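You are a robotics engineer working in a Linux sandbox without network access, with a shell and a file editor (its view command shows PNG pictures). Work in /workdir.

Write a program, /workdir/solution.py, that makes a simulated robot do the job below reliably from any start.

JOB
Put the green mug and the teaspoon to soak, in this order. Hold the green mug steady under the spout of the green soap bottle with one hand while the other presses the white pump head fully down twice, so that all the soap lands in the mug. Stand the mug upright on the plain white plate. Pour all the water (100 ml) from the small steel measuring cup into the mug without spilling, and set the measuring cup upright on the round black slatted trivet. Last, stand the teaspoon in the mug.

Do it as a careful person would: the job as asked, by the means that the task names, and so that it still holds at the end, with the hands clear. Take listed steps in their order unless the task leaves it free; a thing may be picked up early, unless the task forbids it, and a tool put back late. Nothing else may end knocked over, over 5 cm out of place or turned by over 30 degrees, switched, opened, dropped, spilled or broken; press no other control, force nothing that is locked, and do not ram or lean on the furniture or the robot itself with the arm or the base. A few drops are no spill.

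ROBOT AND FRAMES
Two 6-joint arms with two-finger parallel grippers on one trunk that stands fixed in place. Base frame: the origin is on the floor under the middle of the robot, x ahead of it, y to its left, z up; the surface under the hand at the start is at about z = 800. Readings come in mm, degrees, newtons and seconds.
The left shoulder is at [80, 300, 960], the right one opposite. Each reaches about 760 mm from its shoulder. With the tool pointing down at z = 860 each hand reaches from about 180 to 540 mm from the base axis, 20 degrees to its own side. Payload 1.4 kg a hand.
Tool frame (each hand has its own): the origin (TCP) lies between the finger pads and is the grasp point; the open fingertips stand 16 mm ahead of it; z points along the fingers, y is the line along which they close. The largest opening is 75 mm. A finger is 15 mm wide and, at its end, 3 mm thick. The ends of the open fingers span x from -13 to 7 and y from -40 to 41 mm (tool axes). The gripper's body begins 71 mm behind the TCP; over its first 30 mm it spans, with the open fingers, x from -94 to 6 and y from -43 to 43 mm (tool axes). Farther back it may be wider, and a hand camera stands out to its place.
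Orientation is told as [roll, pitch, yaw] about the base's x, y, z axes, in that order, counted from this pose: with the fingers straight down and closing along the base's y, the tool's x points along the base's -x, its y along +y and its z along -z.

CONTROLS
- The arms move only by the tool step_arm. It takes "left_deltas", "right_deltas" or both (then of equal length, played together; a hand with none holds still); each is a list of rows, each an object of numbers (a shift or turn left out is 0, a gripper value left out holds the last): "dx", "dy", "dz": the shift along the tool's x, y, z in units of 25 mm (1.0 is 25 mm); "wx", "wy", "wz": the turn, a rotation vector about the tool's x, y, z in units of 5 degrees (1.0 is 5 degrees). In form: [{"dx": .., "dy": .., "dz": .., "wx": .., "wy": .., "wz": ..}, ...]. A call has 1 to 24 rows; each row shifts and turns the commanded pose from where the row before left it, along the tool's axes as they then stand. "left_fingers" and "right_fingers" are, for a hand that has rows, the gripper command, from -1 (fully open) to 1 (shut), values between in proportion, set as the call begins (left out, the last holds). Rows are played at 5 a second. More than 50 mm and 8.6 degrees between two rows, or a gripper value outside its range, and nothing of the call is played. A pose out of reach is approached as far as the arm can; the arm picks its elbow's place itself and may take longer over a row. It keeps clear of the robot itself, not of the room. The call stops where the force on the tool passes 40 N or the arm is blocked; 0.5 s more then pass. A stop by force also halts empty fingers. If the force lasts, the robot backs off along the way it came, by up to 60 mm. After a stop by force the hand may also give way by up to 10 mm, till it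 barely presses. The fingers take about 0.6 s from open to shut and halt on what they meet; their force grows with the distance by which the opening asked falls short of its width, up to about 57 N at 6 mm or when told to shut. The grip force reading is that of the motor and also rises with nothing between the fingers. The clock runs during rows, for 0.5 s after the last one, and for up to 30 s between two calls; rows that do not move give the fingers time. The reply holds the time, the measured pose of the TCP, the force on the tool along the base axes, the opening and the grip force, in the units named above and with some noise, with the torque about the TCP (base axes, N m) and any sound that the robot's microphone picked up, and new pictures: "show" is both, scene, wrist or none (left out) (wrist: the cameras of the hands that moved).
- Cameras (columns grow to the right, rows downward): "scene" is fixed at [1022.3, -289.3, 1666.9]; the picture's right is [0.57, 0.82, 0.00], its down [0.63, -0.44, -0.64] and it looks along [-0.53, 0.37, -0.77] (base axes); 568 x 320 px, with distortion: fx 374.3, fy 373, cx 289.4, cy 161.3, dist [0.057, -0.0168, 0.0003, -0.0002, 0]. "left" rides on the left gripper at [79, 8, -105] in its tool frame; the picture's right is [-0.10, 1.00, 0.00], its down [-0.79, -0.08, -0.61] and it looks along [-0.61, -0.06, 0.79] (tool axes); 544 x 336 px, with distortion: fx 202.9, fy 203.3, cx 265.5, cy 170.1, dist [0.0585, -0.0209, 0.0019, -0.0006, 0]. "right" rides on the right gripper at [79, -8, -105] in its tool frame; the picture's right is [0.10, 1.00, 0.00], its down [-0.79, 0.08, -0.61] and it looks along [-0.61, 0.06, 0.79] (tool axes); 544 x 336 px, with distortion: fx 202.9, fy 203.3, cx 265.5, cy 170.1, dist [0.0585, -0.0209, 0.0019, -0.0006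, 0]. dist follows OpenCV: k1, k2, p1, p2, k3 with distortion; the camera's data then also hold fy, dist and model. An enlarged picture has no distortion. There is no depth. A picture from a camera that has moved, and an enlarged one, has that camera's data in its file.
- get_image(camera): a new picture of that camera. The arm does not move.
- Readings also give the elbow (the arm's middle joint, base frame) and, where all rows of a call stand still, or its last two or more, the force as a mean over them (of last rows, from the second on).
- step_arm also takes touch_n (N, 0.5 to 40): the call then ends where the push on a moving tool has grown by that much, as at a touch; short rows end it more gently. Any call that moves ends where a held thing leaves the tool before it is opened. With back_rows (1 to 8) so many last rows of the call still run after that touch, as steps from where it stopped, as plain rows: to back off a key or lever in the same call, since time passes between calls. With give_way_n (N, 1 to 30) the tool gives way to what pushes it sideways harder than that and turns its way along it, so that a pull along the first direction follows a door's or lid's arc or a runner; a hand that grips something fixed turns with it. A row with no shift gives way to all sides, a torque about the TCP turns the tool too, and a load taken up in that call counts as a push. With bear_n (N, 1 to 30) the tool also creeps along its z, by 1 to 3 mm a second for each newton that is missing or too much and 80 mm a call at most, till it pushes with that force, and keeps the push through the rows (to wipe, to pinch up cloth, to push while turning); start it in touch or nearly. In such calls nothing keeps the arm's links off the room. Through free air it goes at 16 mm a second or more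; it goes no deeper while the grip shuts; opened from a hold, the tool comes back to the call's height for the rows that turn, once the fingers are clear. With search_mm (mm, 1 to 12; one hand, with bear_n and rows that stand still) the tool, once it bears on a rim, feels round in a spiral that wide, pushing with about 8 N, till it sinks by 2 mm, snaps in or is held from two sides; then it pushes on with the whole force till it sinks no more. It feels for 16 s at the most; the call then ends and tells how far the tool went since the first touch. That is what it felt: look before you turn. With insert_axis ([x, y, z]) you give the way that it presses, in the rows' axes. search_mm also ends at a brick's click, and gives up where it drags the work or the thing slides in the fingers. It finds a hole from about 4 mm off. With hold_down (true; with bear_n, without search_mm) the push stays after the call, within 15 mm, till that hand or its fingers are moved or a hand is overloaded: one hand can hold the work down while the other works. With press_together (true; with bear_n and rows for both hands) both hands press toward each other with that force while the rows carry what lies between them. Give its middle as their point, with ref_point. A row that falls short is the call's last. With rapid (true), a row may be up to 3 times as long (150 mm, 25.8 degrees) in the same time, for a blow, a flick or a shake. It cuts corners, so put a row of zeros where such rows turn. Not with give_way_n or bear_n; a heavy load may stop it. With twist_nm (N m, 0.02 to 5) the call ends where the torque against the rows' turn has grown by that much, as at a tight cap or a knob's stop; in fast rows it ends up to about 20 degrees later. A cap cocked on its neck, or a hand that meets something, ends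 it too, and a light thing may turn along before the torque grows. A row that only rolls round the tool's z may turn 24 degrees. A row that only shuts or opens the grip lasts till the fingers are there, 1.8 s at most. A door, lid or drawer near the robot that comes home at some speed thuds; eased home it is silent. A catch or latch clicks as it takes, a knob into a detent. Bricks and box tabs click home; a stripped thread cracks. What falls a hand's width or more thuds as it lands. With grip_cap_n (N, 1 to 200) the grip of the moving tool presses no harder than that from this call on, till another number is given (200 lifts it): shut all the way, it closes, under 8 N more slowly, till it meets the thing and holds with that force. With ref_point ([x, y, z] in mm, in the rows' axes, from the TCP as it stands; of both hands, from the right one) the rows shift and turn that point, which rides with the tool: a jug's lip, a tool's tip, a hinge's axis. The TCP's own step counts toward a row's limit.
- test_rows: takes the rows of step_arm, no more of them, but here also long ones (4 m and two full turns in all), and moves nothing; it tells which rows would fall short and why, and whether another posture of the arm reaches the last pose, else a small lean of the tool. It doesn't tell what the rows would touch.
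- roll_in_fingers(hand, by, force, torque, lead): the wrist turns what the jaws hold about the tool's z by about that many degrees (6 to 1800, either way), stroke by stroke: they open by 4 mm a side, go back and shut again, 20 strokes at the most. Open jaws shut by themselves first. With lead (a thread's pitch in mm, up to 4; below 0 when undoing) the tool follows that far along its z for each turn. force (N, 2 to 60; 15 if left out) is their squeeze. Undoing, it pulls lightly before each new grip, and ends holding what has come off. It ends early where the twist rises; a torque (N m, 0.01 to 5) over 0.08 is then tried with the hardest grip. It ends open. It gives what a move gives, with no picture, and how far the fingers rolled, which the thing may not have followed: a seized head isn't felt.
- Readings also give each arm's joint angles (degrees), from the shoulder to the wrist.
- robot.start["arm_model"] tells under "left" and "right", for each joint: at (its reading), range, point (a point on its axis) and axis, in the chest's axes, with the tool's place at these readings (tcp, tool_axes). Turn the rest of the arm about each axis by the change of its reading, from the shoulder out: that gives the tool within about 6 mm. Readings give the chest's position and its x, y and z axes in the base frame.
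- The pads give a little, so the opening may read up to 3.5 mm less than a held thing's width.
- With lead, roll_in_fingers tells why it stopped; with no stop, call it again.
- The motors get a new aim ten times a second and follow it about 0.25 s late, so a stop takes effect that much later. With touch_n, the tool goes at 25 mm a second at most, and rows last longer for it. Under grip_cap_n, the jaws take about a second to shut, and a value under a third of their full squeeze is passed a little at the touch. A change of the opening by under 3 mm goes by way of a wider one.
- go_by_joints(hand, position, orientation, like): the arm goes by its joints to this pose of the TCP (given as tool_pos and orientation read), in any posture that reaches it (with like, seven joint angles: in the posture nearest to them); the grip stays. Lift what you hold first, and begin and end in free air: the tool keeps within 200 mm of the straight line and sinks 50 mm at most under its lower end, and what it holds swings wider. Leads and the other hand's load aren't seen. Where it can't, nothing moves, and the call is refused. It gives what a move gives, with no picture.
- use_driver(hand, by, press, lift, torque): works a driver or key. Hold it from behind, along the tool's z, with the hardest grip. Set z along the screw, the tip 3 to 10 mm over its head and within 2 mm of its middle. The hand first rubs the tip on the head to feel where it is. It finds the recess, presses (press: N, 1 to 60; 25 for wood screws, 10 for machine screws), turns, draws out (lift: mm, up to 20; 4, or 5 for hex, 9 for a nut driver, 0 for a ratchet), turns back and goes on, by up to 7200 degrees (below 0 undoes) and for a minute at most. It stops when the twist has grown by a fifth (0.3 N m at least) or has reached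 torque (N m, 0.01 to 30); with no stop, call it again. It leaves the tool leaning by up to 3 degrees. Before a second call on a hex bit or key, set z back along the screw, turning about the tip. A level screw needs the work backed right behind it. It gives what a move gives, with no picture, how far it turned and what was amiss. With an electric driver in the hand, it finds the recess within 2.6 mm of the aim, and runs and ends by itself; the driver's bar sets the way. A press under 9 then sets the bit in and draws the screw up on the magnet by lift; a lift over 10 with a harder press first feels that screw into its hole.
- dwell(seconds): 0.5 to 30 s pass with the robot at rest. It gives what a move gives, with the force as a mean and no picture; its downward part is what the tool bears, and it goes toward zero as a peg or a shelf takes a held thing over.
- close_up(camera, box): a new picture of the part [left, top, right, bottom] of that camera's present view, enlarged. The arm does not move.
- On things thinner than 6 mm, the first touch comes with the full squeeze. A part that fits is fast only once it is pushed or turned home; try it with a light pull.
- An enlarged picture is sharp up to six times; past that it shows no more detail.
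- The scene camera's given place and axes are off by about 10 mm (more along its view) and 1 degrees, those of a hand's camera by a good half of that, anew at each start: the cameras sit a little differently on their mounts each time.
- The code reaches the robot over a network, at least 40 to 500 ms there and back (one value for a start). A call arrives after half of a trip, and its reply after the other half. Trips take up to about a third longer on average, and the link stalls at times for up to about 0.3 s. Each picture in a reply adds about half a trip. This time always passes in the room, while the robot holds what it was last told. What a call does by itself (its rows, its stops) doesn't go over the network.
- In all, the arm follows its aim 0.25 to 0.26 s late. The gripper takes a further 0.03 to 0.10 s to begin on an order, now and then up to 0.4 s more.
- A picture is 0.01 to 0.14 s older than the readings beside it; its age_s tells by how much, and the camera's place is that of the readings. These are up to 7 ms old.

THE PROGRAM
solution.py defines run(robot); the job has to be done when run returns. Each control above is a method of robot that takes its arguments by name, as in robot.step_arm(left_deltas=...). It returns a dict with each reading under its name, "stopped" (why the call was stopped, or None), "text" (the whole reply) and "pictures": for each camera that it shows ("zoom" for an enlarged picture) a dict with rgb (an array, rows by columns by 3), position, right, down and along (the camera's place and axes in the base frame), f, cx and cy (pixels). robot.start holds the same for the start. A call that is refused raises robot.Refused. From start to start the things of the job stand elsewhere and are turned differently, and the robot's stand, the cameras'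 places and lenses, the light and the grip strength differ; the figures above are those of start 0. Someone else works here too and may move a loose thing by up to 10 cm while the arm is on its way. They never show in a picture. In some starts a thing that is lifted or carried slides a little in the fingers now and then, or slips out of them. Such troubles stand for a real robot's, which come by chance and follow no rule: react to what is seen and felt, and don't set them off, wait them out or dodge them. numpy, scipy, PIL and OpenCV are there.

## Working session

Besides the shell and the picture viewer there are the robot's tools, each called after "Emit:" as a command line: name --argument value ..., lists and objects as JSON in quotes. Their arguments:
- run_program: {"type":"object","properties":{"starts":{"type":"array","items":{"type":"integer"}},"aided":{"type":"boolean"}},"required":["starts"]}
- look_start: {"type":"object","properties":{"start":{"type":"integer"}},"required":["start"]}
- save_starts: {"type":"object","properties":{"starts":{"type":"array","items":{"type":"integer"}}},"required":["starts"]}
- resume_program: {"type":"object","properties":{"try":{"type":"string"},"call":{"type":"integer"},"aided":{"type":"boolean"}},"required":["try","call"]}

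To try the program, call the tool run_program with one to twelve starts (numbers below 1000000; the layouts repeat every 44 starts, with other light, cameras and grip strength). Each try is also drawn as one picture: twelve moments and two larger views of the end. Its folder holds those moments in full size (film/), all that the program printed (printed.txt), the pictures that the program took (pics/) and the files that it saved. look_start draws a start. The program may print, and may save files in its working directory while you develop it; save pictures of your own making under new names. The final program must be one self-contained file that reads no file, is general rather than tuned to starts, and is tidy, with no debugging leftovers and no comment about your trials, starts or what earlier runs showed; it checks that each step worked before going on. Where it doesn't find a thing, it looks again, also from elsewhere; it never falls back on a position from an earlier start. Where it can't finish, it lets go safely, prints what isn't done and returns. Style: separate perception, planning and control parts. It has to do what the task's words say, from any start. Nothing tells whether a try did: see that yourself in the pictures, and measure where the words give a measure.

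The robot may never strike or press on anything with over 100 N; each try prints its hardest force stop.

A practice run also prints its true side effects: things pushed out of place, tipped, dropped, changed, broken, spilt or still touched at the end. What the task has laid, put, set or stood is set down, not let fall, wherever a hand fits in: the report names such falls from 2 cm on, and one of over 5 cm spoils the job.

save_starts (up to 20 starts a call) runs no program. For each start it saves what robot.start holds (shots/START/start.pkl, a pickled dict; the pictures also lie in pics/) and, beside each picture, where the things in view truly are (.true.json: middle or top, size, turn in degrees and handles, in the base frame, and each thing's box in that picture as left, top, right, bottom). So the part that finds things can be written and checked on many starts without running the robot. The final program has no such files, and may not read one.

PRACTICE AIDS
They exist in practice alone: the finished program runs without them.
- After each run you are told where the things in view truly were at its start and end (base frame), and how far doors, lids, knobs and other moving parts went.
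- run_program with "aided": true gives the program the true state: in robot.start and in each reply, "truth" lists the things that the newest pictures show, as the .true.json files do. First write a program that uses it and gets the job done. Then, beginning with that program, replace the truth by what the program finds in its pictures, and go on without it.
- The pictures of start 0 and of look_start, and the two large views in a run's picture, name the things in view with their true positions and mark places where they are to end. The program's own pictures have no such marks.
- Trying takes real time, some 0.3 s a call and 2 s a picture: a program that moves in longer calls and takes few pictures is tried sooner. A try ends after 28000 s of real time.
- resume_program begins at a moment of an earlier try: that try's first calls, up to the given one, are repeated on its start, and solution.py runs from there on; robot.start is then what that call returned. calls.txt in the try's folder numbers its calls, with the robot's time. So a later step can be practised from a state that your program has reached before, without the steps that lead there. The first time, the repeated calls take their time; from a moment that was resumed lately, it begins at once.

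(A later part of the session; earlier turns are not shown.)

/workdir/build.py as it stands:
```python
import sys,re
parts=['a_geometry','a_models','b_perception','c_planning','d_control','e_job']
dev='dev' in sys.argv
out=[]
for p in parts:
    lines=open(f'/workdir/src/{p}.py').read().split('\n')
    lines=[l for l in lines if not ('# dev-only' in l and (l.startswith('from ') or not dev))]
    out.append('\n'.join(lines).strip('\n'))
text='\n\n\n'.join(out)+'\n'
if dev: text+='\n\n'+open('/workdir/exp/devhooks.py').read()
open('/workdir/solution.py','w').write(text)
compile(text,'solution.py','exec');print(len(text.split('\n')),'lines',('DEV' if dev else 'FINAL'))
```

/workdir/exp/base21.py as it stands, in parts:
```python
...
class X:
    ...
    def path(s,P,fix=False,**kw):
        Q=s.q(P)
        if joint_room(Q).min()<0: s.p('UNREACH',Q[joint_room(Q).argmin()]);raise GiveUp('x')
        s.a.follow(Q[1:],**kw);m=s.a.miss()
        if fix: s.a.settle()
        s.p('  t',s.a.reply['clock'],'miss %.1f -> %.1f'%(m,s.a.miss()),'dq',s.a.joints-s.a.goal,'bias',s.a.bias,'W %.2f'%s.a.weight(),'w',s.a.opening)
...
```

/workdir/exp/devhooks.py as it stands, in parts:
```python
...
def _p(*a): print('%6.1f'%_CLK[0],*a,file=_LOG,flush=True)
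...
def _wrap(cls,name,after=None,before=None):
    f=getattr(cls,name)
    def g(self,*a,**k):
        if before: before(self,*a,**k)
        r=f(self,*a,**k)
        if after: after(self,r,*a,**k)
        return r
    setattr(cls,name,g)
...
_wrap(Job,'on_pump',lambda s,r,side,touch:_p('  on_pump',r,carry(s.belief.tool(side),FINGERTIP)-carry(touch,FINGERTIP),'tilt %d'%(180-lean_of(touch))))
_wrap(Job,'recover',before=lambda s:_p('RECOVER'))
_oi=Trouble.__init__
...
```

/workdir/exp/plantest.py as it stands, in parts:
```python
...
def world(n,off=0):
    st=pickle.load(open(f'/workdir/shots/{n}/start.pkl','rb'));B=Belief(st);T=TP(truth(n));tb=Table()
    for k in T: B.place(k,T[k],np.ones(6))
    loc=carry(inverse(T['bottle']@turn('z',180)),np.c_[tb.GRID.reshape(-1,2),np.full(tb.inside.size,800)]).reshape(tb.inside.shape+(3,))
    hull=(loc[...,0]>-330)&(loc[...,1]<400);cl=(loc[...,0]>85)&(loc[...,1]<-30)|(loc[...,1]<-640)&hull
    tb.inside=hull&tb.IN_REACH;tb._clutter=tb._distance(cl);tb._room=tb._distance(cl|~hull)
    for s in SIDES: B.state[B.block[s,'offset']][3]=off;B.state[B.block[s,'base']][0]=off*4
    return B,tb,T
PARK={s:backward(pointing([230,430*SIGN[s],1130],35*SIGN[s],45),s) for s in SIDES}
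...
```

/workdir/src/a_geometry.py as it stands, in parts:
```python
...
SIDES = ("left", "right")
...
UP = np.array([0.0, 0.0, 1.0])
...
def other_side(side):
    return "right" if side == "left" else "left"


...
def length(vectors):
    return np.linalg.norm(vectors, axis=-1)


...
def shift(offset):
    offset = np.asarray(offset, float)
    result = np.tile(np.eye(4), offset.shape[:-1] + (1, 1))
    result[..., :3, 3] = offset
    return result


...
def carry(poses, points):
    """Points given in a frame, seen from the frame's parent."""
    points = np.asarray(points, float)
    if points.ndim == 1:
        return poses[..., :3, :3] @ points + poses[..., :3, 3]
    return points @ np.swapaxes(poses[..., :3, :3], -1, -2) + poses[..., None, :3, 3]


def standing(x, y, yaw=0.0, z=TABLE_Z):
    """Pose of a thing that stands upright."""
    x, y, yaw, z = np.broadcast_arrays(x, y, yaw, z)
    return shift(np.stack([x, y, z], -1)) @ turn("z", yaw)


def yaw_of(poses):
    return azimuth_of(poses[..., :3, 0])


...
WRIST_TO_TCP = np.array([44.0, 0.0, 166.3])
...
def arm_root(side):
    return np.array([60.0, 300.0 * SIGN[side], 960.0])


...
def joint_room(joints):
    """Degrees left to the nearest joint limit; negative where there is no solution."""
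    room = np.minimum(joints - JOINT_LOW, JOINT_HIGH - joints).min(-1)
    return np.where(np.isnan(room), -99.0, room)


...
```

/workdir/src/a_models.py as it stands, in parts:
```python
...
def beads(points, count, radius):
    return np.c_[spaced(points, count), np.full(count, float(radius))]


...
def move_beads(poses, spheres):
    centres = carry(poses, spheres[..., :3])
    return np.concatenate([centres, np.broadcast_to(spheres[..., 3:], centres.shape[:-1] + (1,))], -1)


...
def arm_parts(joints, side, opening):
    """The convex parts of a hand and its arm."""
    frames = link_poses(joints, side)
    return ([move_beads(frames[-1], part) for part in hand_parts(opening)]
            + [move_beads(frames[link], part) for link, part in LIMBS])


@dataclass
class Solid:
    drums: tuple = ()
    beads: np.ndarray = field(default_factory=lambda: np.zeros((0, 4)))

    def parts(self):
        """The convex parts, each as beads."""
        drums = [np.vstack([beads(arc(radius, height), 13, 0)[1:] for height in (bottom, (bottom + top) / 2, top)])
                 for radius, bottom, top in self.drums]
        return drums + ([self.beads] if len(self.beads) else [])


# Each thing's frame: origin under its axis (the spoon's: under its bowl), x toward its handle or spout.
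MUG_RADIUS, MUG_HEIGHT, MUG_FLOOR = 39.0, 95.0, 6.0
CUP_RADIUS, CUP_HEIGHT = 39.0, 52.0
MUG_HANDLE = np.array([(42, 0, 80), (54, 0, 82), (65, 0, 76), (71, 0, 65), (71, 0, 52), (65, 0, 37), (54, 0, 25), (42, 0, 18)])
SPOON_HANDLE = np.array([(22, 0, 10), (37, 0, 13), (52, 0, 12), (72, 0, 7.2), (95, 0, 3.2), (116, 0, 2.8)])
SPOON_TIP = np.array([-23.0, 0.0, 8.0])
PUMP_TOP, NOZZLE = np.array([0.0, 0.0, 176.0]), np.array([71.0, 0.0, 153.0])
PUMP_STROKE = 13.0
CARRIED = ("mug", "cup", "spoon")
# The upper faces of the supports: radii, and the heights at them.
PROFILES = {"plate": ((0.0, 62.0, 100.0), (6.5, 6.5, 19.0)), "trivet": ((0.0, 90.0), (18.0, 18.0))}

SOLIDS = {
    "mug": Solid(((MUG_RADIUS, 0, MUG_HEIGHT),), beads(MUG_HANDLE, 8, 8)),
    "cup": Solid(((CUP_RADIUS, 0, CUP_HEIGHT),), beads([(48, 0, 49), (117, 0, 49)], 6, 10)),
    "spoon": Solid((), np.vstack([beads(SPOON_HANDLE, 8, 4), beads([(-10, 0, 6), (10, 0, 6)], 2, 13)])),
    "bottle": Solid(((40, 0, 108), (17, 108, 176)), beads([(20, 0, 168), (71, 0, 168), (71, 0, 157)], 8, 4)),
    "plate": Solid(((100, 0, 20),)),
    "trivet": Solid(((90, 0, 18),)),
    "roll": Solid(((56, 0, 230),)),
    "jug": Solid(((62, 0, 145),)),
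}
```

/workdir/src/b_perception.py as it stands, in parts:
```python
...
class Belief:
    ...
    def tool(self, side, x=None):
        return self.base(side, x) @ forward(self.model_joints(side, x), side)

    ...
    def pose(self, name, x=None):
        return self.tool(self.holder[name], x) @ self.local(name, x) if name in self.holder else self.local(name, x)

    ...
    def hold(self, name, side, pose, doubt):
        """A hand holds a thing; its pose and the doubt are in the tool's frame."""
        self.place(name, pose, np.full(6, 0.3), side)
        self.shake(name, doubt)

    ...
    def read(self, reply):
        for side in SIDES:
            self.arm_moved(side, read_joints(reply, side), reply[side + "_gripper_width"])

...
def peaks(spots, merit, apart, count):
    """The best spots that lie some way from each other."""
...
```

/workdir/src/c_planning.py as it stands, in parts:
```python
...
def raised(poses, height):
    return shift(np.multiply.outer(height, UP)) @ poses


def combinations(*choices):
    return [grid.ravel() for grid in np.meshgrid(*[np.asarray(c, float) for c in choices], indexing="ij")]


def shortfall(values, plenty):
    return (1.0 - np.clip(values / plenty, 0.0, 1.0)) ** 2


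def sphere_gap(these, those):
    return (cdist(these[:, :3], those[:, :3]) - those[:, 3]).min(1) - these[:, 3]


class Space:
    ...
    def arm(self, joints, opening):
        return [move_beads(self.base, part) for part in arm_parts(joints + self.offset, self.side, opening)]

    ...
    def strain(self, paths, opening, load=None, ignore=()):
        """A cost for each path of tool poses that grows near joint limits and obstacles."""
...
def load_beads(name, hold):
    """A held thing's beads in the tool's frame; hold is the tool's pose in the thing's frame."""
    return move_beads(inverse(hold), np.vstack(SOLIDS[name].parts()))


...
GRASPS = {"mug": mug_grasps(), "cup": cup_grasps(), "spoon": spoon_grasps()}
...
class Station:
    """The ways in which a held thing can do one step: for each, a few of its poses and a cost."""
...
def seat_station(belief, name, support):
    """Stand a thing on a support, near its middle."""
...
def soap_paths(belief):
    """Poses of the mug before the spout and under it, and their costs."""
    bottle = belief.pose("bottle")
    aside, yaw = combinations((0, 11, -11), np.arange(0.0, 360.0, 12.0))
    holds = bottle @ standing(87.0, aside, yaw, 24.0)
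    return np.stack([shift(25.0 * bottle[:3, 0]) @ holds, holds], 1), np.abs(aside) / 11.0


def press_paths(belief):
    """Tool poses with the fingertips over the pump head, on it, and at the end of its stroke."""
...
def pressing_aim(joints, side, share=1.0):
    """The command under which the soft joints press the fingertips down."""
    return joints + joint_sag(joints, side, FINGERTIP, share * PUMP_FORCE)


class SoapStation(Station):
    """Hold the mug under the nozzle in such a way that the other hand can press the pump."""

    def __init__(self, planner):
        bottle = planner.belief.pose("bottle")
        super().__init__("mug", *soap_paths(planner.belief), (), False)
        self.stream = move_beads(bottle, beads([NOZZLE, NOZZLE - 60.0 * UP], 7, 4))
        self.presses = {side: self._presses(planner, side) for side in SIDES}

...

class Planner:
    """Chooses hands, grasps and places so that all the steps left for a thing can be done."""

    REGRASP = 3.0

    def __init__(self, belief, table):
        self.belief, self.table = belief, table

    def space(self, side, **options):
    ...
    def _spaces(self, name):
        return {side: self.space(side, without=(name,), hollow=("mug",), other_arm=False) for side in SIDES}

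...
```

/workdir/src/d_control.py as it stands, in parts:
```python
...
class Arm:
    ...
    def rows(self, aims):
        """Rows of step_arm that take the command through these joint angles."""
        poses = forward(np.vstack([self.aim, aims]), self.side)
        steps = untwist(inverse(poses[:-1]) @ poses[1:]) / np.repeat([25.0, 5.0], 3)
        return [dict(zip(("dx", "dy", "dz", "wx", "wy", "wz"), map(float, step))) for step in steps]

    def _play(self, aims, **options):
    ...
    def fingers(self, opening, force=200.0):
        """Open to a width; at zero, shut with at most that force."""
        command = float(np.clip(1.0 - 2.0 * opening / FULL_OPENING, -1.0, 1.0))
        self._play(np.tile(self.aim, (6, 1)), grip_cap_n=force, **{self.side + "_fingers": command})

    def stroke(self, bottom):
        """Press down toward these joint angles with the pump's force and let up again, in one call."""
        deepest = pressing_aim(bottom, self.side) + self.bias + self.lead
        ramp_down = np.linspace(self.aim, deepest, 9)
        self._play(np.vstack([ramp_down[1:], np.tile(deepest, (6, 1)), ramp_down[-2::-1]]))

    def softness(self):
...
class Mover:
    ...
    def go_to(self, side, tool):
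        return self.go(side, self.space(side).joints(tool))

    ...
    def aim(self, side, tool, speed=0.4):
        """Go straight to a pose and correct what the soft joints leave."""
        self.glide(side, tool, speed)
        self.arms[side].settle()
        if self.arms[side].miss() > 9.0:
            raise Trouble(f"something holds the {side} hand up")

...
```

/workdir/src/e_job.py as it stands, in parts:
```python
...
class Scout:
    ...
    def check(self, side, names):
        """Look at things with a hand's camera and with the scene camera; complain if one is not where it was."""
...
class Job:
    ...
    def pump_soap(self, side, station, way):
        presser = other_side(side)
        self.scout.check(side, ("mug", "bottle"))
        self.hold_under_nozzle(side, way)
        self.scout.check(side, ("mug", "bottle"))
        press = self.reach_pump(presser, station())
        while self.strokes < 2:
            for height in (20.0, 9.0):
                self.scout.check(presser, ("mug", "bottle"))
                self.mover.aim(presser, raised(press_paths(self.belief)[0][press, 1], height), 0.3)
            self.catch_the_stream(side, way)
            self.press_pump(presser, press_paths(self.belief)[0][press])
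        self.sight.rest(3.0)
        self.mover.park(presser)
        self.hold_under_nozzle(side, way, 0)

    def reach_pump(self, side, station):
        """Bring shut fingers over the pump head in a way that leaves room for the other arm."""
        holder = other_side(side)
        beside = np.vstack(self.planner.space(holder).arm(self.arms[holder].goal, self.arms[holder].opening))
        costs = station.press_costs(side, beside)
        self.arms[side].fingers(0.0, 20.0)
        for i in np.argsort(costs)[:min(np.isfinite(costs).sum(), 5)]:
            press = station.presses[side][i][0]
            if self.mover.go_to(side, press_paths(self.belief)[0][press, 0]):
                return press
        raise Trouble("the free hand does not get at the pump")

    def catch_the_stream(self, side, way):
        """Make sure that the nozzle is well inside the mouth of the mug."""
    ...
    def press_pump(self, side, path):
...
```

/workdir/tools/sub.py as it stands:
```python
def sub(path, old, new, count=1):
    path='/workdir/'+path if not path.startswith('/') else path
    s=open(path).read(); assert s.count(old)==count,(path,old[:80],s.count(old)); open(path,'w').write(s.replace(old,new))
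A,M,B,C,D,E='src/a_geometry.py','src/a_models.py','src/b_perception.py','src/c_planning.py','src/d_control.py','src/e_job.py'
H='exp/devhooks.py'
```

```bash
cd /workdir; cut -c1-520 runs/029_start35/rows.txt | head -24
```

```text
0 0 unreach [0 0 0 0 0 0 0 0 0 0 0 1 1 1 1 1 1 1 1 1 1]
0 0 [-41 -49 -51 -45 -39 -47 -40 -27 -14  -5] 
    right hand would fall short: row 1, 2, 3, 4, 5, 6, 7, 8, 9, 10 (row 1: the arm would meet the other arm; short by 71.0 mm and 6.0 degrees; no clear posture reaches the last pose from here; it does with the tool turned by [6.0, 0.0, 29.0] degrees about the base axes) {'stopped': None, 'right hand would fall short': 'row 1, 2, 3, 4, 5, 6, 7, 8, 9, 10 (row 1: the arm would meet the other arm; short by 71.0 mm and 6.0 degrees; no clear posture reaches the last pose from here; it does with the tool turned by [6.0, 0
0 -30 unreach [0 0 0 0 0 0 0 0 0 1 1 1 1 1 1 1 1 1 1 1 1]
0 -30 [-23 -36 -40 -35 -37 -38 -36 -34 -30 -32 -22  -9] 
    right hand would fall short: row 1, 2, 3, 4, 5, 6, 7, 8, 9, 10, 11, 12 (row 1: the arm would meet the other arm; short by 39.0 mm and 3.0 degrees; no clear posture reaches the last pose from here; it does with the tool turned by [2.0, -11.0, 10.0] degrees about the base axes) {'stopped': None, 'right hand would fall short': 'row 1, 2, 3, 4, 5, 6, 7, 8, 9, 10, 11, 12 (row 1: the arm would meet the other arm; short by 39.0 mm and 3.0 degrees; no clear posture reaches the last pose from here; it does with the tool
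0 -60 unreach [0 0 0 0 0 0 0 1 1 1 1 1 1 1 1 1 1 1 1 1 1]
0 -60 [  9   4  -5 -11 -14 -11 -12  -9  -8  -8 -10 -10  -7   2] 
    right hand would fall short: row 3, 4, 5, 6, 7, 8, 9, 10, 11, 12, 13, 14 (row 3: the arm would meet the other arm; short by 3.0 mm and 0.0 degrees; no clear posture reaches the last pose from here; it does with the tool turned by [2.0, 11.0, 10.0] degrees about the base axes) {'stopped': None, 'right hand would fall short': 'row 3, 4, 5, 6, 7, 8, 9, 10, 11, 12, 13, 14 (row 3: the arm would meet the other arm; short by 3.0 mm and 0.0 degrees; no clear posture reaches the last pose from here; it does with the too
0 -90 unreach [0 0 0 0 0 0 1 1 1 1 1 1 1 1 1 1 1 1 1 1 1]
0 -90 [35 34 26 19 15 14 15 17 14 14 17 19 19 22 25] 
    every row is in reach {'stopped': None, 'every row is in reach': '', 'truth': [{'name': 'mug', 'centre': [580.0, -216.0, 847.0], 'size': [116.0, 78.0, 95.0], 'yaw': -132.0, 'tilt': 0, 'foot_top_z': [800.0, 895.0], 'handles': [[544.0, -256.0, 855.0]]}, {'name': 'soap pump', 'centre': [756.0, -93.0, 965.0], 'handles': [[764.0, -85.0, 976.0]], 'moves': 'slides', 'axis': [0.0, 0.0, -1.0], 'now': -0.0, 'shut_open': [0.0, 13.0]}, {'name': 'side plate', 'centre': [785.0, -382.0, 810.0], 'size': [200.0, 197.0, 20.0], '
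20 0 unreach [0 0 0 0 0 0 0 0 0 1 1 1 1 1 1 1 1 1 1 1 1]
20 0 [-13 -19 -19 -20 -19 -25 -22 -27 -29 -31 -22  -8] 
    right hand would fall short: row 1, 2, 3, 4, 5, 6, 7, 8, 9, 10, 11, 12 (row 1: the arm would meet the other arm; short by 30.0 mm and 3.0 degrees; no clear posture reaches the last pose from here; it does with the tool turned by [3.0, 1.0, 15.0] degrees about the base axes) {'stopped': None, 'right hand would fall short': 'row 1, 2, 3, 4, 5, 6, 7, 8, 9, 10, 11, 12 (row 1: the arm would meet the other arm; short by 30.0 mm and 3.0 degrees; no clear posture reaches the last pose from here; it does with the tool t
20 -30 unreach [0 0 0 0 0 0 0 1 1 1 1 1 1 1 1 1 1 1 1 1 1]
20 -30 [18 16  9  6  7  3 -3 -8 -7 -8 -8 -7 -4  1] 
    every row is in reach {'stopped': None, 'every row is in reach': '', 'truth': [{'name': 'mug', 'centre': [580.0, -216.0, 847.0], 'size': [116.0, 78.0, 95.0], 'yaw': -132.0, 'tilt': 0, 'foot_top_z': [800.0, 895.0], 'handles': [[544.0, -256.0, 855.0]]}, {'name': 'soap pump', 'centre': [756.0, -93.0, 965.0], 'handles': [[764.0, -85.0, 976.0]], 'moves': 'slides', 'axis': [0.0, 0.0, -1.0], 'now': -0.0, 'shut_open': [0.0, 13.0]}, {'name': 'side plate', 'centre': [785.0, -382.0, 810.0], 'size': [200.0, 197.0, 20.0], '
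20 -60 unreach [0 0 0 0 0 0 1 1 1 1 1 1 1 1 1 1 1 1 1 1 1]
20 -60 [36 35 36 34 29 23 19 14  8  9  9 12 11 15 15] 
    every row is in reach {'stopped': None, 'every row is in reach': '', 'truth': [{'name': 'mug', 'centre': [580.0, -216.0, 847.0], 'size': [116.0, 78.0, 95.0], 'yaw': -132.0, 'tilt': 0, 'foot_top_z': [800.0, 895.0], 'handles': [[544.0, -256.0, 855.0]]}, {'name': 'soap pump', 'centre': [756.0, -93.0, 965.0], 'handles': [[764.0, -85.0, 976.0]], 'moves': 'slides', 'axis': [0.0, 0.0, -1.0], 'now': -0.0, 'shut_open': [0.0, 13.0]}, {'name': 'side plate', 'centre': [785.0, -382.0, 810.0], 'size': [200.0, 197.0, 20.0], '
20 -90 unreach [0 0 0 0 0 1 1 1 1 1 1 1 1 1 1 1 1 1 1 1 1]
20 -90 [61 58 57 57 54 51 46 44 40 37 37 36 37 36 37 37] 
    every row is in reach {'stopped': None, 'every row is in reach': '', 'truth': [{'name': 'mug', 'centre': [580.0, -216.0, 847.0], 'size': [116.0, 78.0, 95.0], 'yaw': -132.0, 'tilt': 0, 'foot_top_z': [800.0, 895.0], 'handles': [[544.0, -256.0, 855.0]]}, {'name': 'soap pump', 'centre': [756.0, -93.0, 965.0], 'handles': [[764.0, -85.0, 976.0]], 'moves': 'slides', 'axis': [0.0, 0.0, -1.0], 'now': -0.0, 'shut_open': [0.0, 13.0]}, {'name': 'side plate', 'centre': [785.0, -382.0, 810.0], 'size': [200.0, 197.0, 20.0], '
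```

```bash
cd /workdir; PYTHONPATH=tools python3 - <<'E'
from sub import *
sub(C,'''    aside, yaw = combinations((0, 11, -11), np.arange(0.0, 360.0, 12.0))
    holds = bottle @ standing(87.0, aside, yaw, 24.0)
    return np.stack([shift(25.0 * bottle[:3, 0]) @ holds, holds], 1), np.abs(aside) / 11.0
''','''    aside, height, yaw = combinations((0, 8, -8, 15, -15), (24, 13), np.arange(0.0, 360.0, 12.0))
    holds = bottle @ standing(87.0, aside, yaw, height)
    return np.stack([shift(15.0 * bottle[:3, 0] + 5.0 * UP) @ holds, holds], 1), (aside / 11.0) ** 2 + 0.8 * (height < 20)
''')
s=open('/workdir/'+C).read()
i=s.index('class SoapStation');j=s.index('class Planner')
s=s[:i]+'''@dataclass
class Press:
    """One of the press_paths, with the beads that the arm and that its command sweep through."""
    way: int
    cost: float
    body: np.ndarray
    command: np.ndarray


class SoapStation(Station):
    """Hold the mug under the nozzle in such a way that the other hand can press the pump."""

    def __init__(self, planner):
        bottle = planner.belief.pose("bottle")
        super().__init__("mug", *soap_paths(planner.belief), (), False)
        self.stream = move_beads(bottle, beads([NOZZLE, NOZZLE - 60.0 * UP], 7, 4))
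        self.presses = {side: self._presses(planner, side) for side in SIDES}

    @staticmethod
    def _presses(planner, side):
        space = planner.space(side, without=("bottle", "mug"), other_arm=False)
        paths, costs = press_paths(planner.belief)
        costs = costs + space.strain(paths, 2.0)
        able, presses = np.flatnonzero(np.isfinite(costs)), []
        for way in able[peaks(carry(paths[able, 1], -WRIST_TO_TCP), -costs[able], 14.0, 60)]:
            joints = space.joints(paths[way])
            aims = pressing_aim(joints[-1], side, np.linspace(0.0, 1.0, 6))
            if joint_room(aims).min() > 1.0:
                presses.append(Press(way, costs[way] + 2.0 * abs(joints[-1, 4]) / 90.0, np.vstack(np.hstack(space.arm(joints[::2], 2.0))),
                                     np.vstack(np.hstack(arm_parts(aims, side, 2.0)))))
        return presses

    def press_costs(self, space, joints, opening, mug):
        """What each press costs beside an arm that holds the mug. The robot keeps its commands apart too."""
        body = cKDTree(np.vstack(space.arm(joints, opening)))
        return None

'''+s[j:]
E
python3 - <<'E'
import numpy as np,time
from scipy.spatial.distance import cdist
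a=np.random.rand(110,3);b=np.random.rand(40*600,3)
t=time.time()
for i in range(10): cdist(a,b).min(0)
print((time.time()-t)/10)
import sys;sys.path.insert(0,'/workdir/src')
from a_models import *
print([len(p) for p in arm_parts(np.zeros(6),'left',2)])
E
```

```text
0.016406321525573732
[23, 23, 12, 3, 5, 2, 2, 4, 4]
```

```bash
cd /workdir; PYTHONPATH=tools python3 - <<'E'
from sub import *
s=open('/workdir/'+C).read()
i=s.index('class SoapStation');j=s.index('class Planner')
s=s[:i]+'''def coarse(parts):
    """Fewer beads for the parts of an arm, in one list."""
    return np.vstack([part[..., ::3 if part.shape[-2] > 12 else 1, :].reshape(-1, 4) for part in parts])


@dataclass
class Press:
    """One of the press_paths, with the beads that the arm sweeps through, and those of its command."""
    way: int
    cost: float
    body: np.ndarray
    command: np.ndarray

    def cost_beside(self, body, command):
        """The cost beside the other arm. The robot keeps the commands of its arms apart too."""
        gaps = np.array([sphere_gap(body, self.body).min() - 8.0, sphere_gap(command, self.command).min() + 2.0])
        return self.cost + 3.0 * shortfall(gaps, 40.0).sum() if gaps.min() > 0.0 else np.inf


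def holder_beads(space, joints, grasp):
    """An arm with the mug in its hand as it truly stands, and the arm as it is commanded."""
    mug = move_beads(space.tool(joints), load_beads("mug", grasp.hold))
    return coarse(space.arm(joints, grasp.widths[1]) + [mug[:-14], mug[-14:]]), coarse(arm_parts(joints, space.side, grasp.widths[1]))


class SoapStation(Station):
    """Hold the mug under the nozzle in such a way that the other hand can press the pump."""

    def __init__(self, planner):
        bottle = planner.belief.pose("bottle")
        super().__init__("mug", *soap_paths(planner.belief), (), False)
        self.stream = move_beads(bottle, beads([NOZZLE, NOZZLE - 60.0 * UP], 7, 4))
        self.presses = {side: self._presses(planner, side) for side in SIDES}

    @staticmethod
    def _presses(planner, side):
        space = planner.space(side, without=("bottle", "mug"), other_arm=False)
        paths, costs = press_paths(planner.belief)
        costs = costs + space.strain(paths, 2.0) + 2.0 * np.nan_to_num(np.abs(space.joints(paths[:, -1])[:, 4])) / 90.0
        able, presses = np.flatnonzero(np.isfinite(costs)), []
        for way in able[peaks(carry(paths[able, 1], -WRIST_TO_TCP), -costs[able], 14.0, 60)]:
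            joints = space.joints(paths[way])
            aims = pressing_aim(joints[-1], side, np.linspace(0.0, 1.0, 6))
            if joint_room(aims).min() > 1.0:
                presses.append(Press(way, costs[way], coarse(space.arm(joints[::2], 2.0)), coarse(arm_parts(aims, side, 2.0))))
        return presses

    def rate(self, space, grasp):
        costs, presses = super().rate(space, grasp), self.presses[other_side(space.side)]
        totals = np.full(len(costs), np.inf)
        for way in np.argsort(costs)[:40 * bool(presses)]:
            if costs[way] + presses[0].cost >= totals.min() + 0.3:
                break
            joints = space.joints(self.paths[way, -1] @ grasp.hold)
            if sphere_gap(np.vstack(space.arm(joints, grasp.widths[1])), self.stream).min() > 12.0:
                holder = holder_beads(space, joints, grasp)
                for press in presses:
                    if costs[way] + press.cost < min(totals[way], totals.min() + 1.5):
                        totals[way] = min(totals[way], costs[way] + press.cost_beside(*holder))
        return totals


'''+s[j:]
s=s.replace("mug[:-14], mug[-14:]])","mug[:24], mug[24:36], mug[36:]])")
open('/workdir/'+C,'w').write(s)
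sub(D,'''    def stroke(self, bottom):
        """Press down toward these joint angles with the pump's force and let up again, in one call."""
        deepest = pressing_aim(bottom, self.side) + self.bias + self.lead
        ramp_down = np.linspace(self.aim, deepest, 9)
        self._play(np.vstack([ramp_down[1:], np.tile(deepest, (6, 1)), ramp_down[-2::-1]]))
''','''    def _pressing(self, bottom):
        return np.linspace(self.aim, pressing_aim(bottom, self.side) + self.bias + self.lead, 9)

    def can_stroke(self, bottom):
        """Whether the robot would play the whole command of a stroke."""
        return "fall short" not in self.robot.test_rows(**{self.side + "_deltas": self.rows(self._pressing(bottom)[1:])})["text"]

    def stroke(self, bottom):
        """Press down toward these joint angles with the pump's force and let up again, in one call."""
        down = self._pressing(bottom)
        self._play(np.vstack([down[1:], np.tile(down[-1], (6, 1)), down[-2::-1]]))
''')
sub(E,'''        press = self.reach_pump(presser, station())
        while self.strokes < 2:
            for height in (20.0, 9.0):
                self.scout.check(presser, ("mug", "bottle"))
                self.mover.aim(presser, raised(press_paths(self.belief)[0][press, 1], height), 0.3)
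            self.catch_the_stream(side, way)
            self.press_pump(presser, press_paths(self.belief)[0][press])
''','''        presses = self.reach_pump(presser, station())
        press = next(presses)
        while self.strokes < 2:
            for height in (20.0, 9.0):
                self.scout.check(presser, ("mug", "bottle"))
                self.mover.aim(presser, raised(press_paths(self.belief)[0][press, 1], height), 0.3)
            self.catch_the_stream(side, way)
            path = press_paths(self.belief)[0][press]
            if self.arms[presser].can_stroke(self.mover.space(presser).joints(path[-1])):
                self.press_pump(presser, path)
            else:
                press = next(presses)
''')
sub(E,'''        """Bring shut fingers over the pump head in a way that leaves room for the other arm."""
        holder = other_side(side)
        beside = np.vstack(self.planner.space(holder).arm(self.arms[holder].goal, self.arms[holder].opening))
        costs = station.press_costs(side, beside)
        self.arms[side].fingers(0.0, 20.0)
        for i in np.argsort(costs)[:min(np.isfinite(costs).sum(), 5)]:
            press = station.presses[side][i][0]
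            if self.mover.go_to(side, press_paths(self.belief)[0][press, 0]):
                return press
''','''        """Bring shut fingers over the pump head, in one way after another that leaves room for the other arm."""
        holder, presses = other_side(side), station.presses[side]
        beside = holder_beads(self.planner.space(holder), self.arms[holder].goal, replace(self.grasp, hold=self.hold("mug")))
        costs = np.array([press.cost_beside(*beside) for press in presses])
        self.arms[side].fingers(0.0, 20.0)
        for i in np.argsort(costs)[:min(np.isfinite(costs).sum(), 6)]:
            if self.mover.go_to(side, press_paths(self.belief)[0][presses[i].way, 0]):
                yield presses[i].way
''')
E
cd exp; for o in 6 -6; do (OMP_NUM_THREADS=1 python3 plantest.py $o 2 4 5 27 28 35 42 0 > /tmp/pt$o.txt 2>&1 &) ; done; sleep 150; cat /tmp/pt6.txt /tmp/pt-6.txt
```

```text
2 1 1 | mug R73(4.3)/1 do(3.0)/2 do(0.6)/2 | cup L3(6.4)/1 lay(6.4)/1 R4(3.4)/1 do(0.1)/2 lay(3.3)/2 L4(0.3)/1 do(0.3)/2 | spoon L1(4.1)/1 lay(4.1)/1 R8(1.1)/1 do(1.1)/2 6s
4 1 1 | mug R2(3.1)/1 do(3.1)/1 do(0.0)/2 | cup R4(3.4)/1 do(0.4)/2 lay(3.0)/2 L4(0.0)/1 do(0.0)/2 | spoon L6(4.1)/1 lay(4.1)/1 R8(1.1)/1 do(1.1)/2 6s
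5 1 2 | mug R1(5.7)/2 do(5.0)/2 do(0.0)/2 | cup R4(0.0)/1 do(0.0)/2 do(0.0)/3 | spoon R0(5.1)/1 do(2.4)/2 10s
27 1 1 | mug R2(3.1)/1 do(3.1)/1 do(0.0)/2 | cup R4(4.8)/1 do(0.4)/2 lay(4.4)/2 L4(1.4)/1 do(1.4)/1 | spoon L2(4.1)/1 lay(4.1)/1 R8(1.1)/1 do(1.1)/2 5s
28 1 1 | mug R2(2.6)/1 do(2.6)/1 do(0.0)/2 | cup L7(7.3)/1 lay(6.9)/1 R4(3.9)/1 do(0.1)/2 lay(3.8)/2 L4(0.8)/1 do(0.8)/2 | spoon L6(4.1)/1 lay(4.1)/1 R8(1.1)/1 do(1.1)/2 7s
35 1 1 | mug R2(5.5)/1 do(5.5)/1 do(0.0)/2 | cup R4(4.7)/1 do(1.3)/2 lay(3.4)/2 L4(0.4)/1 do(0.4)/1 | spoon L6(4.4)/1 lay(4.4)/1 R8(1.4)/1 do(1.4)/2 3s
42 1 1 | mug R41(4.9)/1 do(3.1)/2 do(1.0)/2 | cup R4(3.4)/1 do(0.4)/2 lay(3.0)/2 L4(0.0)/1 do(0.0)/2 | spoon L1(4.0)/1 lay(4.0)/1 R8(1.0)/1 do(1.0)/2 4s
0 1 2 | mug L0(3.0)/1 do(2.6)/2 do(0.0)/2 | cup L4(3.5)/1 do(0.3)/2 do(3.2)/3 | spoon L4(6.1)/2 lay(4.1)/2 L8(1.1)/1 do(1.1)/2 11s
2 1 1 | mug R45(7.5)/1 lay(6.8)/1 R2(3.8)/1 do(3.6)/2 do(0.2)/2 | cup L3(8.9)/1 lay(8.9)/1 R4(5.9)/1 do(1.9)/2 lay(4.0)/2 L4(1.0)/1 do(1.0)/2 | spoon L2(6.9)/1 lay(6.9)/1 R8(2.4)/1 do(2.0)/2 5s
4 1 1 | mug NOPICK!! | cup L4(0.7)/1 do(0.2)/2 do(0.4)/2 | spoon R15(4.3)/1 do(2.4)/2 2s
5 1 2 | mug R68(9.9)/1 lay(9.4)/1 L2(6.4)/2 do(2.8)/2 lay(3.3)/2 R1(0.0)/2 do(0.0)/2 | cup R4(0.4)/1 do(0.0)/2 do(0.4)/3 | spoon L15(6.8)/1 lay(4.7)/1 R8(1.1)/1 do(1.1)/2 18s
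27 1 1 | mug NOPICK!! | cup L5(3.8)/1 do(0.5)/2 do(1.8)/2 | spoon L2(4.6)/1 lay(4.5)/1 L8(1.5)/1 do(1.4)/2 3s
28 1 1 | mug R2(3.7)/1 do(3.6)/1 do(0.0)/2 | cup L8(8.8)/1 lay(8.4)/1 R4(5.4)/1 do(1.0)/2 lay(4.4)/2 L4(1.4)/1 do(1.4)/1 | spoon L14(6.6)/1 lay(6.2)/1 R8(2.6)/1 do(1.9)/2 3s
35 1 1 | mug NOPICK!! | cup L5(3.0)/1 do(0.6)/2 do(0.9)/2 | spoon R15(2.7)/1 do(2.0)/2 2s
42 1 1 | mug NOPICK!! | cup R4(3.3)/1 do(0.0)/2 lay(3.3)/2 L4(0.3)/1 do(0.3)/1 | spoon L9(2.2)/1 do(2.2)/2 3s
0 1 2 | mug L25(3.7)/1 do(3.0)/2 do(0.0)/2 | cup L4(4.1)/1 do(0.2)/2 do(3.9)/4 | spoon L2(10.7)/1 lay(4.1)/1 L8(1.1)/1 do(1.1)/2 8s
```

```bash
cd /workdir/exp; cat > plan2.py <<'E'
from plantest import *
for n in (4,27,35,42):
  B,tb,T=world(n,float(sys.argv[1]))
  for s in SIDES: B.joints[s]=PARK[s].copy()
  print(n,{k:(T[k][:2,3].round().astype(int).tolist(),int(yaw_of(T[k]))) for k in ('bottle','mug','plate','cup')},'dist',[int(length((T['bottle'][:3,3]-arm_root(s))[:2])) for s in SIDES],[int(length((carry(T['bottle'],[87.,0,0])-arm_root(s))[:2])) for s in SIDES],'plate',int(length((T['plate'][:3,3]-arm_root('right'))[:2])))
  P=Planner(B,tb);S=SoapStation(P);print({s:len(S.presses[s]) for s in SIDES})
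  sp=P._spaces('mug')
  for s in SIDES:
    st=seat_station(B,'mug','plate')
    print('  ',s,'hold',[i for i,g in enumerate(GRASPS['mug']) if np.isfinite(Station.rate(S,sp[s],g).min())],'soap',[(i,round(float(S.rate(sp[s],g).min()),1)) for i,g in enumerate(GRASPS['mug']) if np.isfinite(S.rate(sp[s],g).min())],'seat',sum(np.isfinite(st.rate(sp[s],g).min()) for g in GRASPS['mug']))
E
OMP_NUM_THREADS=1 python3 plan2.py -6;OMP_NUM_THREADS=1 python3 plan2.py -3
```

```text
4 {'bottle': ([764, -14], -135), 'mug': ([573, -137], -130), 'plate': ([768, -304], -48), 'cup': ([515, -19], 152)} dist [770, 759] [744, 680] plate 708
{'left': 0, 'right': 4}
   left hold [2, 3] soap [] seat 0
   right hold [1, 2, 3, 9, 13, 17, 25, 29, 33, 37, 41, 45, 49, 53, 61, 65, 69, 73, 77] soap [] seat 3
27 {'bottle': ([764, -14], -135), 'mug': ([607, -169], -147), 'plate': ([779, -288], -72), 'cup': ([483, 68], -148)} dist [770, 759] [744, 680] plate 719
{'left': 0, 'right': 4}
   left hold [2, 3] soap [] seat 0
   right hold [1, 2, 3, 9, 13, 17, 25, 29, 33, 37, 41, 45, 49, 53, 61, 65, 69, 73, 77] soap [] seat 2
35 {'bottle': ([764, -85], -135), 'mug': ([593, -202], -132), 'plate': ([785, -382], -23), 'cup': ([446, -42], 176)} dist [802, 736] [782, 660] plate 729
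{'left': 0, 'right': 16}
   left hold [3] soap [] seat 0
   right hold [1, 2, 3, 9, 13, 17, 21, 25, 29, 33, 37, 41, 45, 49, 53, 57, 61, 65, 69, 73, 77] soap [] seat 2
42 {'bottle': ([764, -14], -135), 'mug': ([622, -124], 50), 'plate': ([783, -306], -39), 'cup': ([632, 46], -139)} dist [770, 759] [744, 680] plate 723
{'left': 0, 'right': 4}
   left hold [2, 3] soap [] seat 0
   right hold [1, 2, 3, 9, 13, 17, 25, 29, 33, 37, 41, 45, 49, 53, 61, 65, 69, 73, 77] soap [] seat 2
4 {'bottle': ([764, -14], -135), 'mug': ([573, -137], -130), 'plate': ([768, -304], -48), 'cup': ([515, -19], 152)} dist [770, 759] [744, 680] plate 708
{'left': 5, 'right': 9}
   left hold [2, 3] soap [] seat 0
   right hold [1, 2, 3, 9, 13, 17, 21, 25, 29, 33, 37, 41, 45, 49, 53, 61, 65, 69, 73, 77] soap [(1, 5.9), (2, 5.7), (3, 5.7), (9, 6.1), (13, 8.7), (17, 6.2), (25, 6.1), (29, 10.0), (33, 7.1), (37, 8.5), (41, 6.4), (45, 8.5), (49, 7.0), (53, 8.5), (61, 8.5), (65, 6.2), (69, 8.5), (73, 6.1), (77, 8.5)] seat 21
27 {'bottle': ([764, -14], -135), 'mug': ([607, -169], -147), 'plate': ([779, -288], -72), 'cup': ([483, 68], -148)} dist [770, 759] [744, 680] plate 719
{'left': 5, 'right': 9}
   left hold [2, 3] soap [] seat 0
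   right hold [1, 2, 3, 9, 13, 17, 21, 25, 29, 33, 37, 41, 45, 49, 53, 61, 65, 69, 73, 77] soap [(1, 5.9), (2, 5.7), (3, 5.7), (9, 6.1), (13, 8.7), (17, 6.2), (25, 6.1), (29, 10.0), (33, 7.1), (37, 8.5), (41, 6.4), (45, 8.5), (49, 7.0), (53, 8.5), (61, 8.5), (65, 6.2), (69, 8.5), (73, 6.1), (77, 8.5)] seat 3
35 {'bottle': ([764, -85], -135), 'mug': ([593, -202], -132), 'plate': ([785, -382], -23), 'cup': ([446, -42], 176)} dist [802, 736] [782, 660] plate 729
{'left': 0, 'right': 20}
   left hold [3] soap [] seat 0
   right hold [0, 1, 2, 3, 9, 13, 17, 21, 25, 29, 33, 37, 41, 45, 49, 53, 57, 61, 65, 69, 73, 77] soap [] seat 2
42 {'bottle': ([764, -14], -135), 'mug': ([622, -124], 50), 'plate': ([783, -306], -39), 'cup': ([632, 46], -139)} dist [770, 759] [744, 680] plate 723
{'left': 5, 'right': 9}
   left hold [2, 3] soap [] seat 0
   right hold [1, 2, 3, 9, 13, 17, 21, 25, 29, 33, 37, 41, 45, 49, 53, 61, 65, 69, 73, 77] soap [(1, 7.8), (2, 7.6), (3, 7.6), (9, 8.1), (13, 10.7), (17, 8.2), (25, 8.1), (29, 12.0), (33, 9.1), (37, 10.4), (41, 8.4), (45, 10.5), (49, 9.0), (53, 10.4), (61, 10.5), (65, 8.2), (69, 10.4), (73, 8.1), (77, 10.5)] seat 2
```

```bash
cd /workdir; PYTHONPATH=tools python3 - <<'E'
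from sub import *
sub(H,"_wrap(Job,'recover',before=lambda s:_p('RECOVER'))","""def _rec(s):
    _p('RECOVER',_N[0]);_pk.dump((s.belief.__dict__,s.sight.table.__dict__),open('belief%d.pkl'%_N[0],'wb'))
_wrap(Job,'recover',before=_rec)""")
E
python3 build.py dev
```

```text
2226 lines DEV
```

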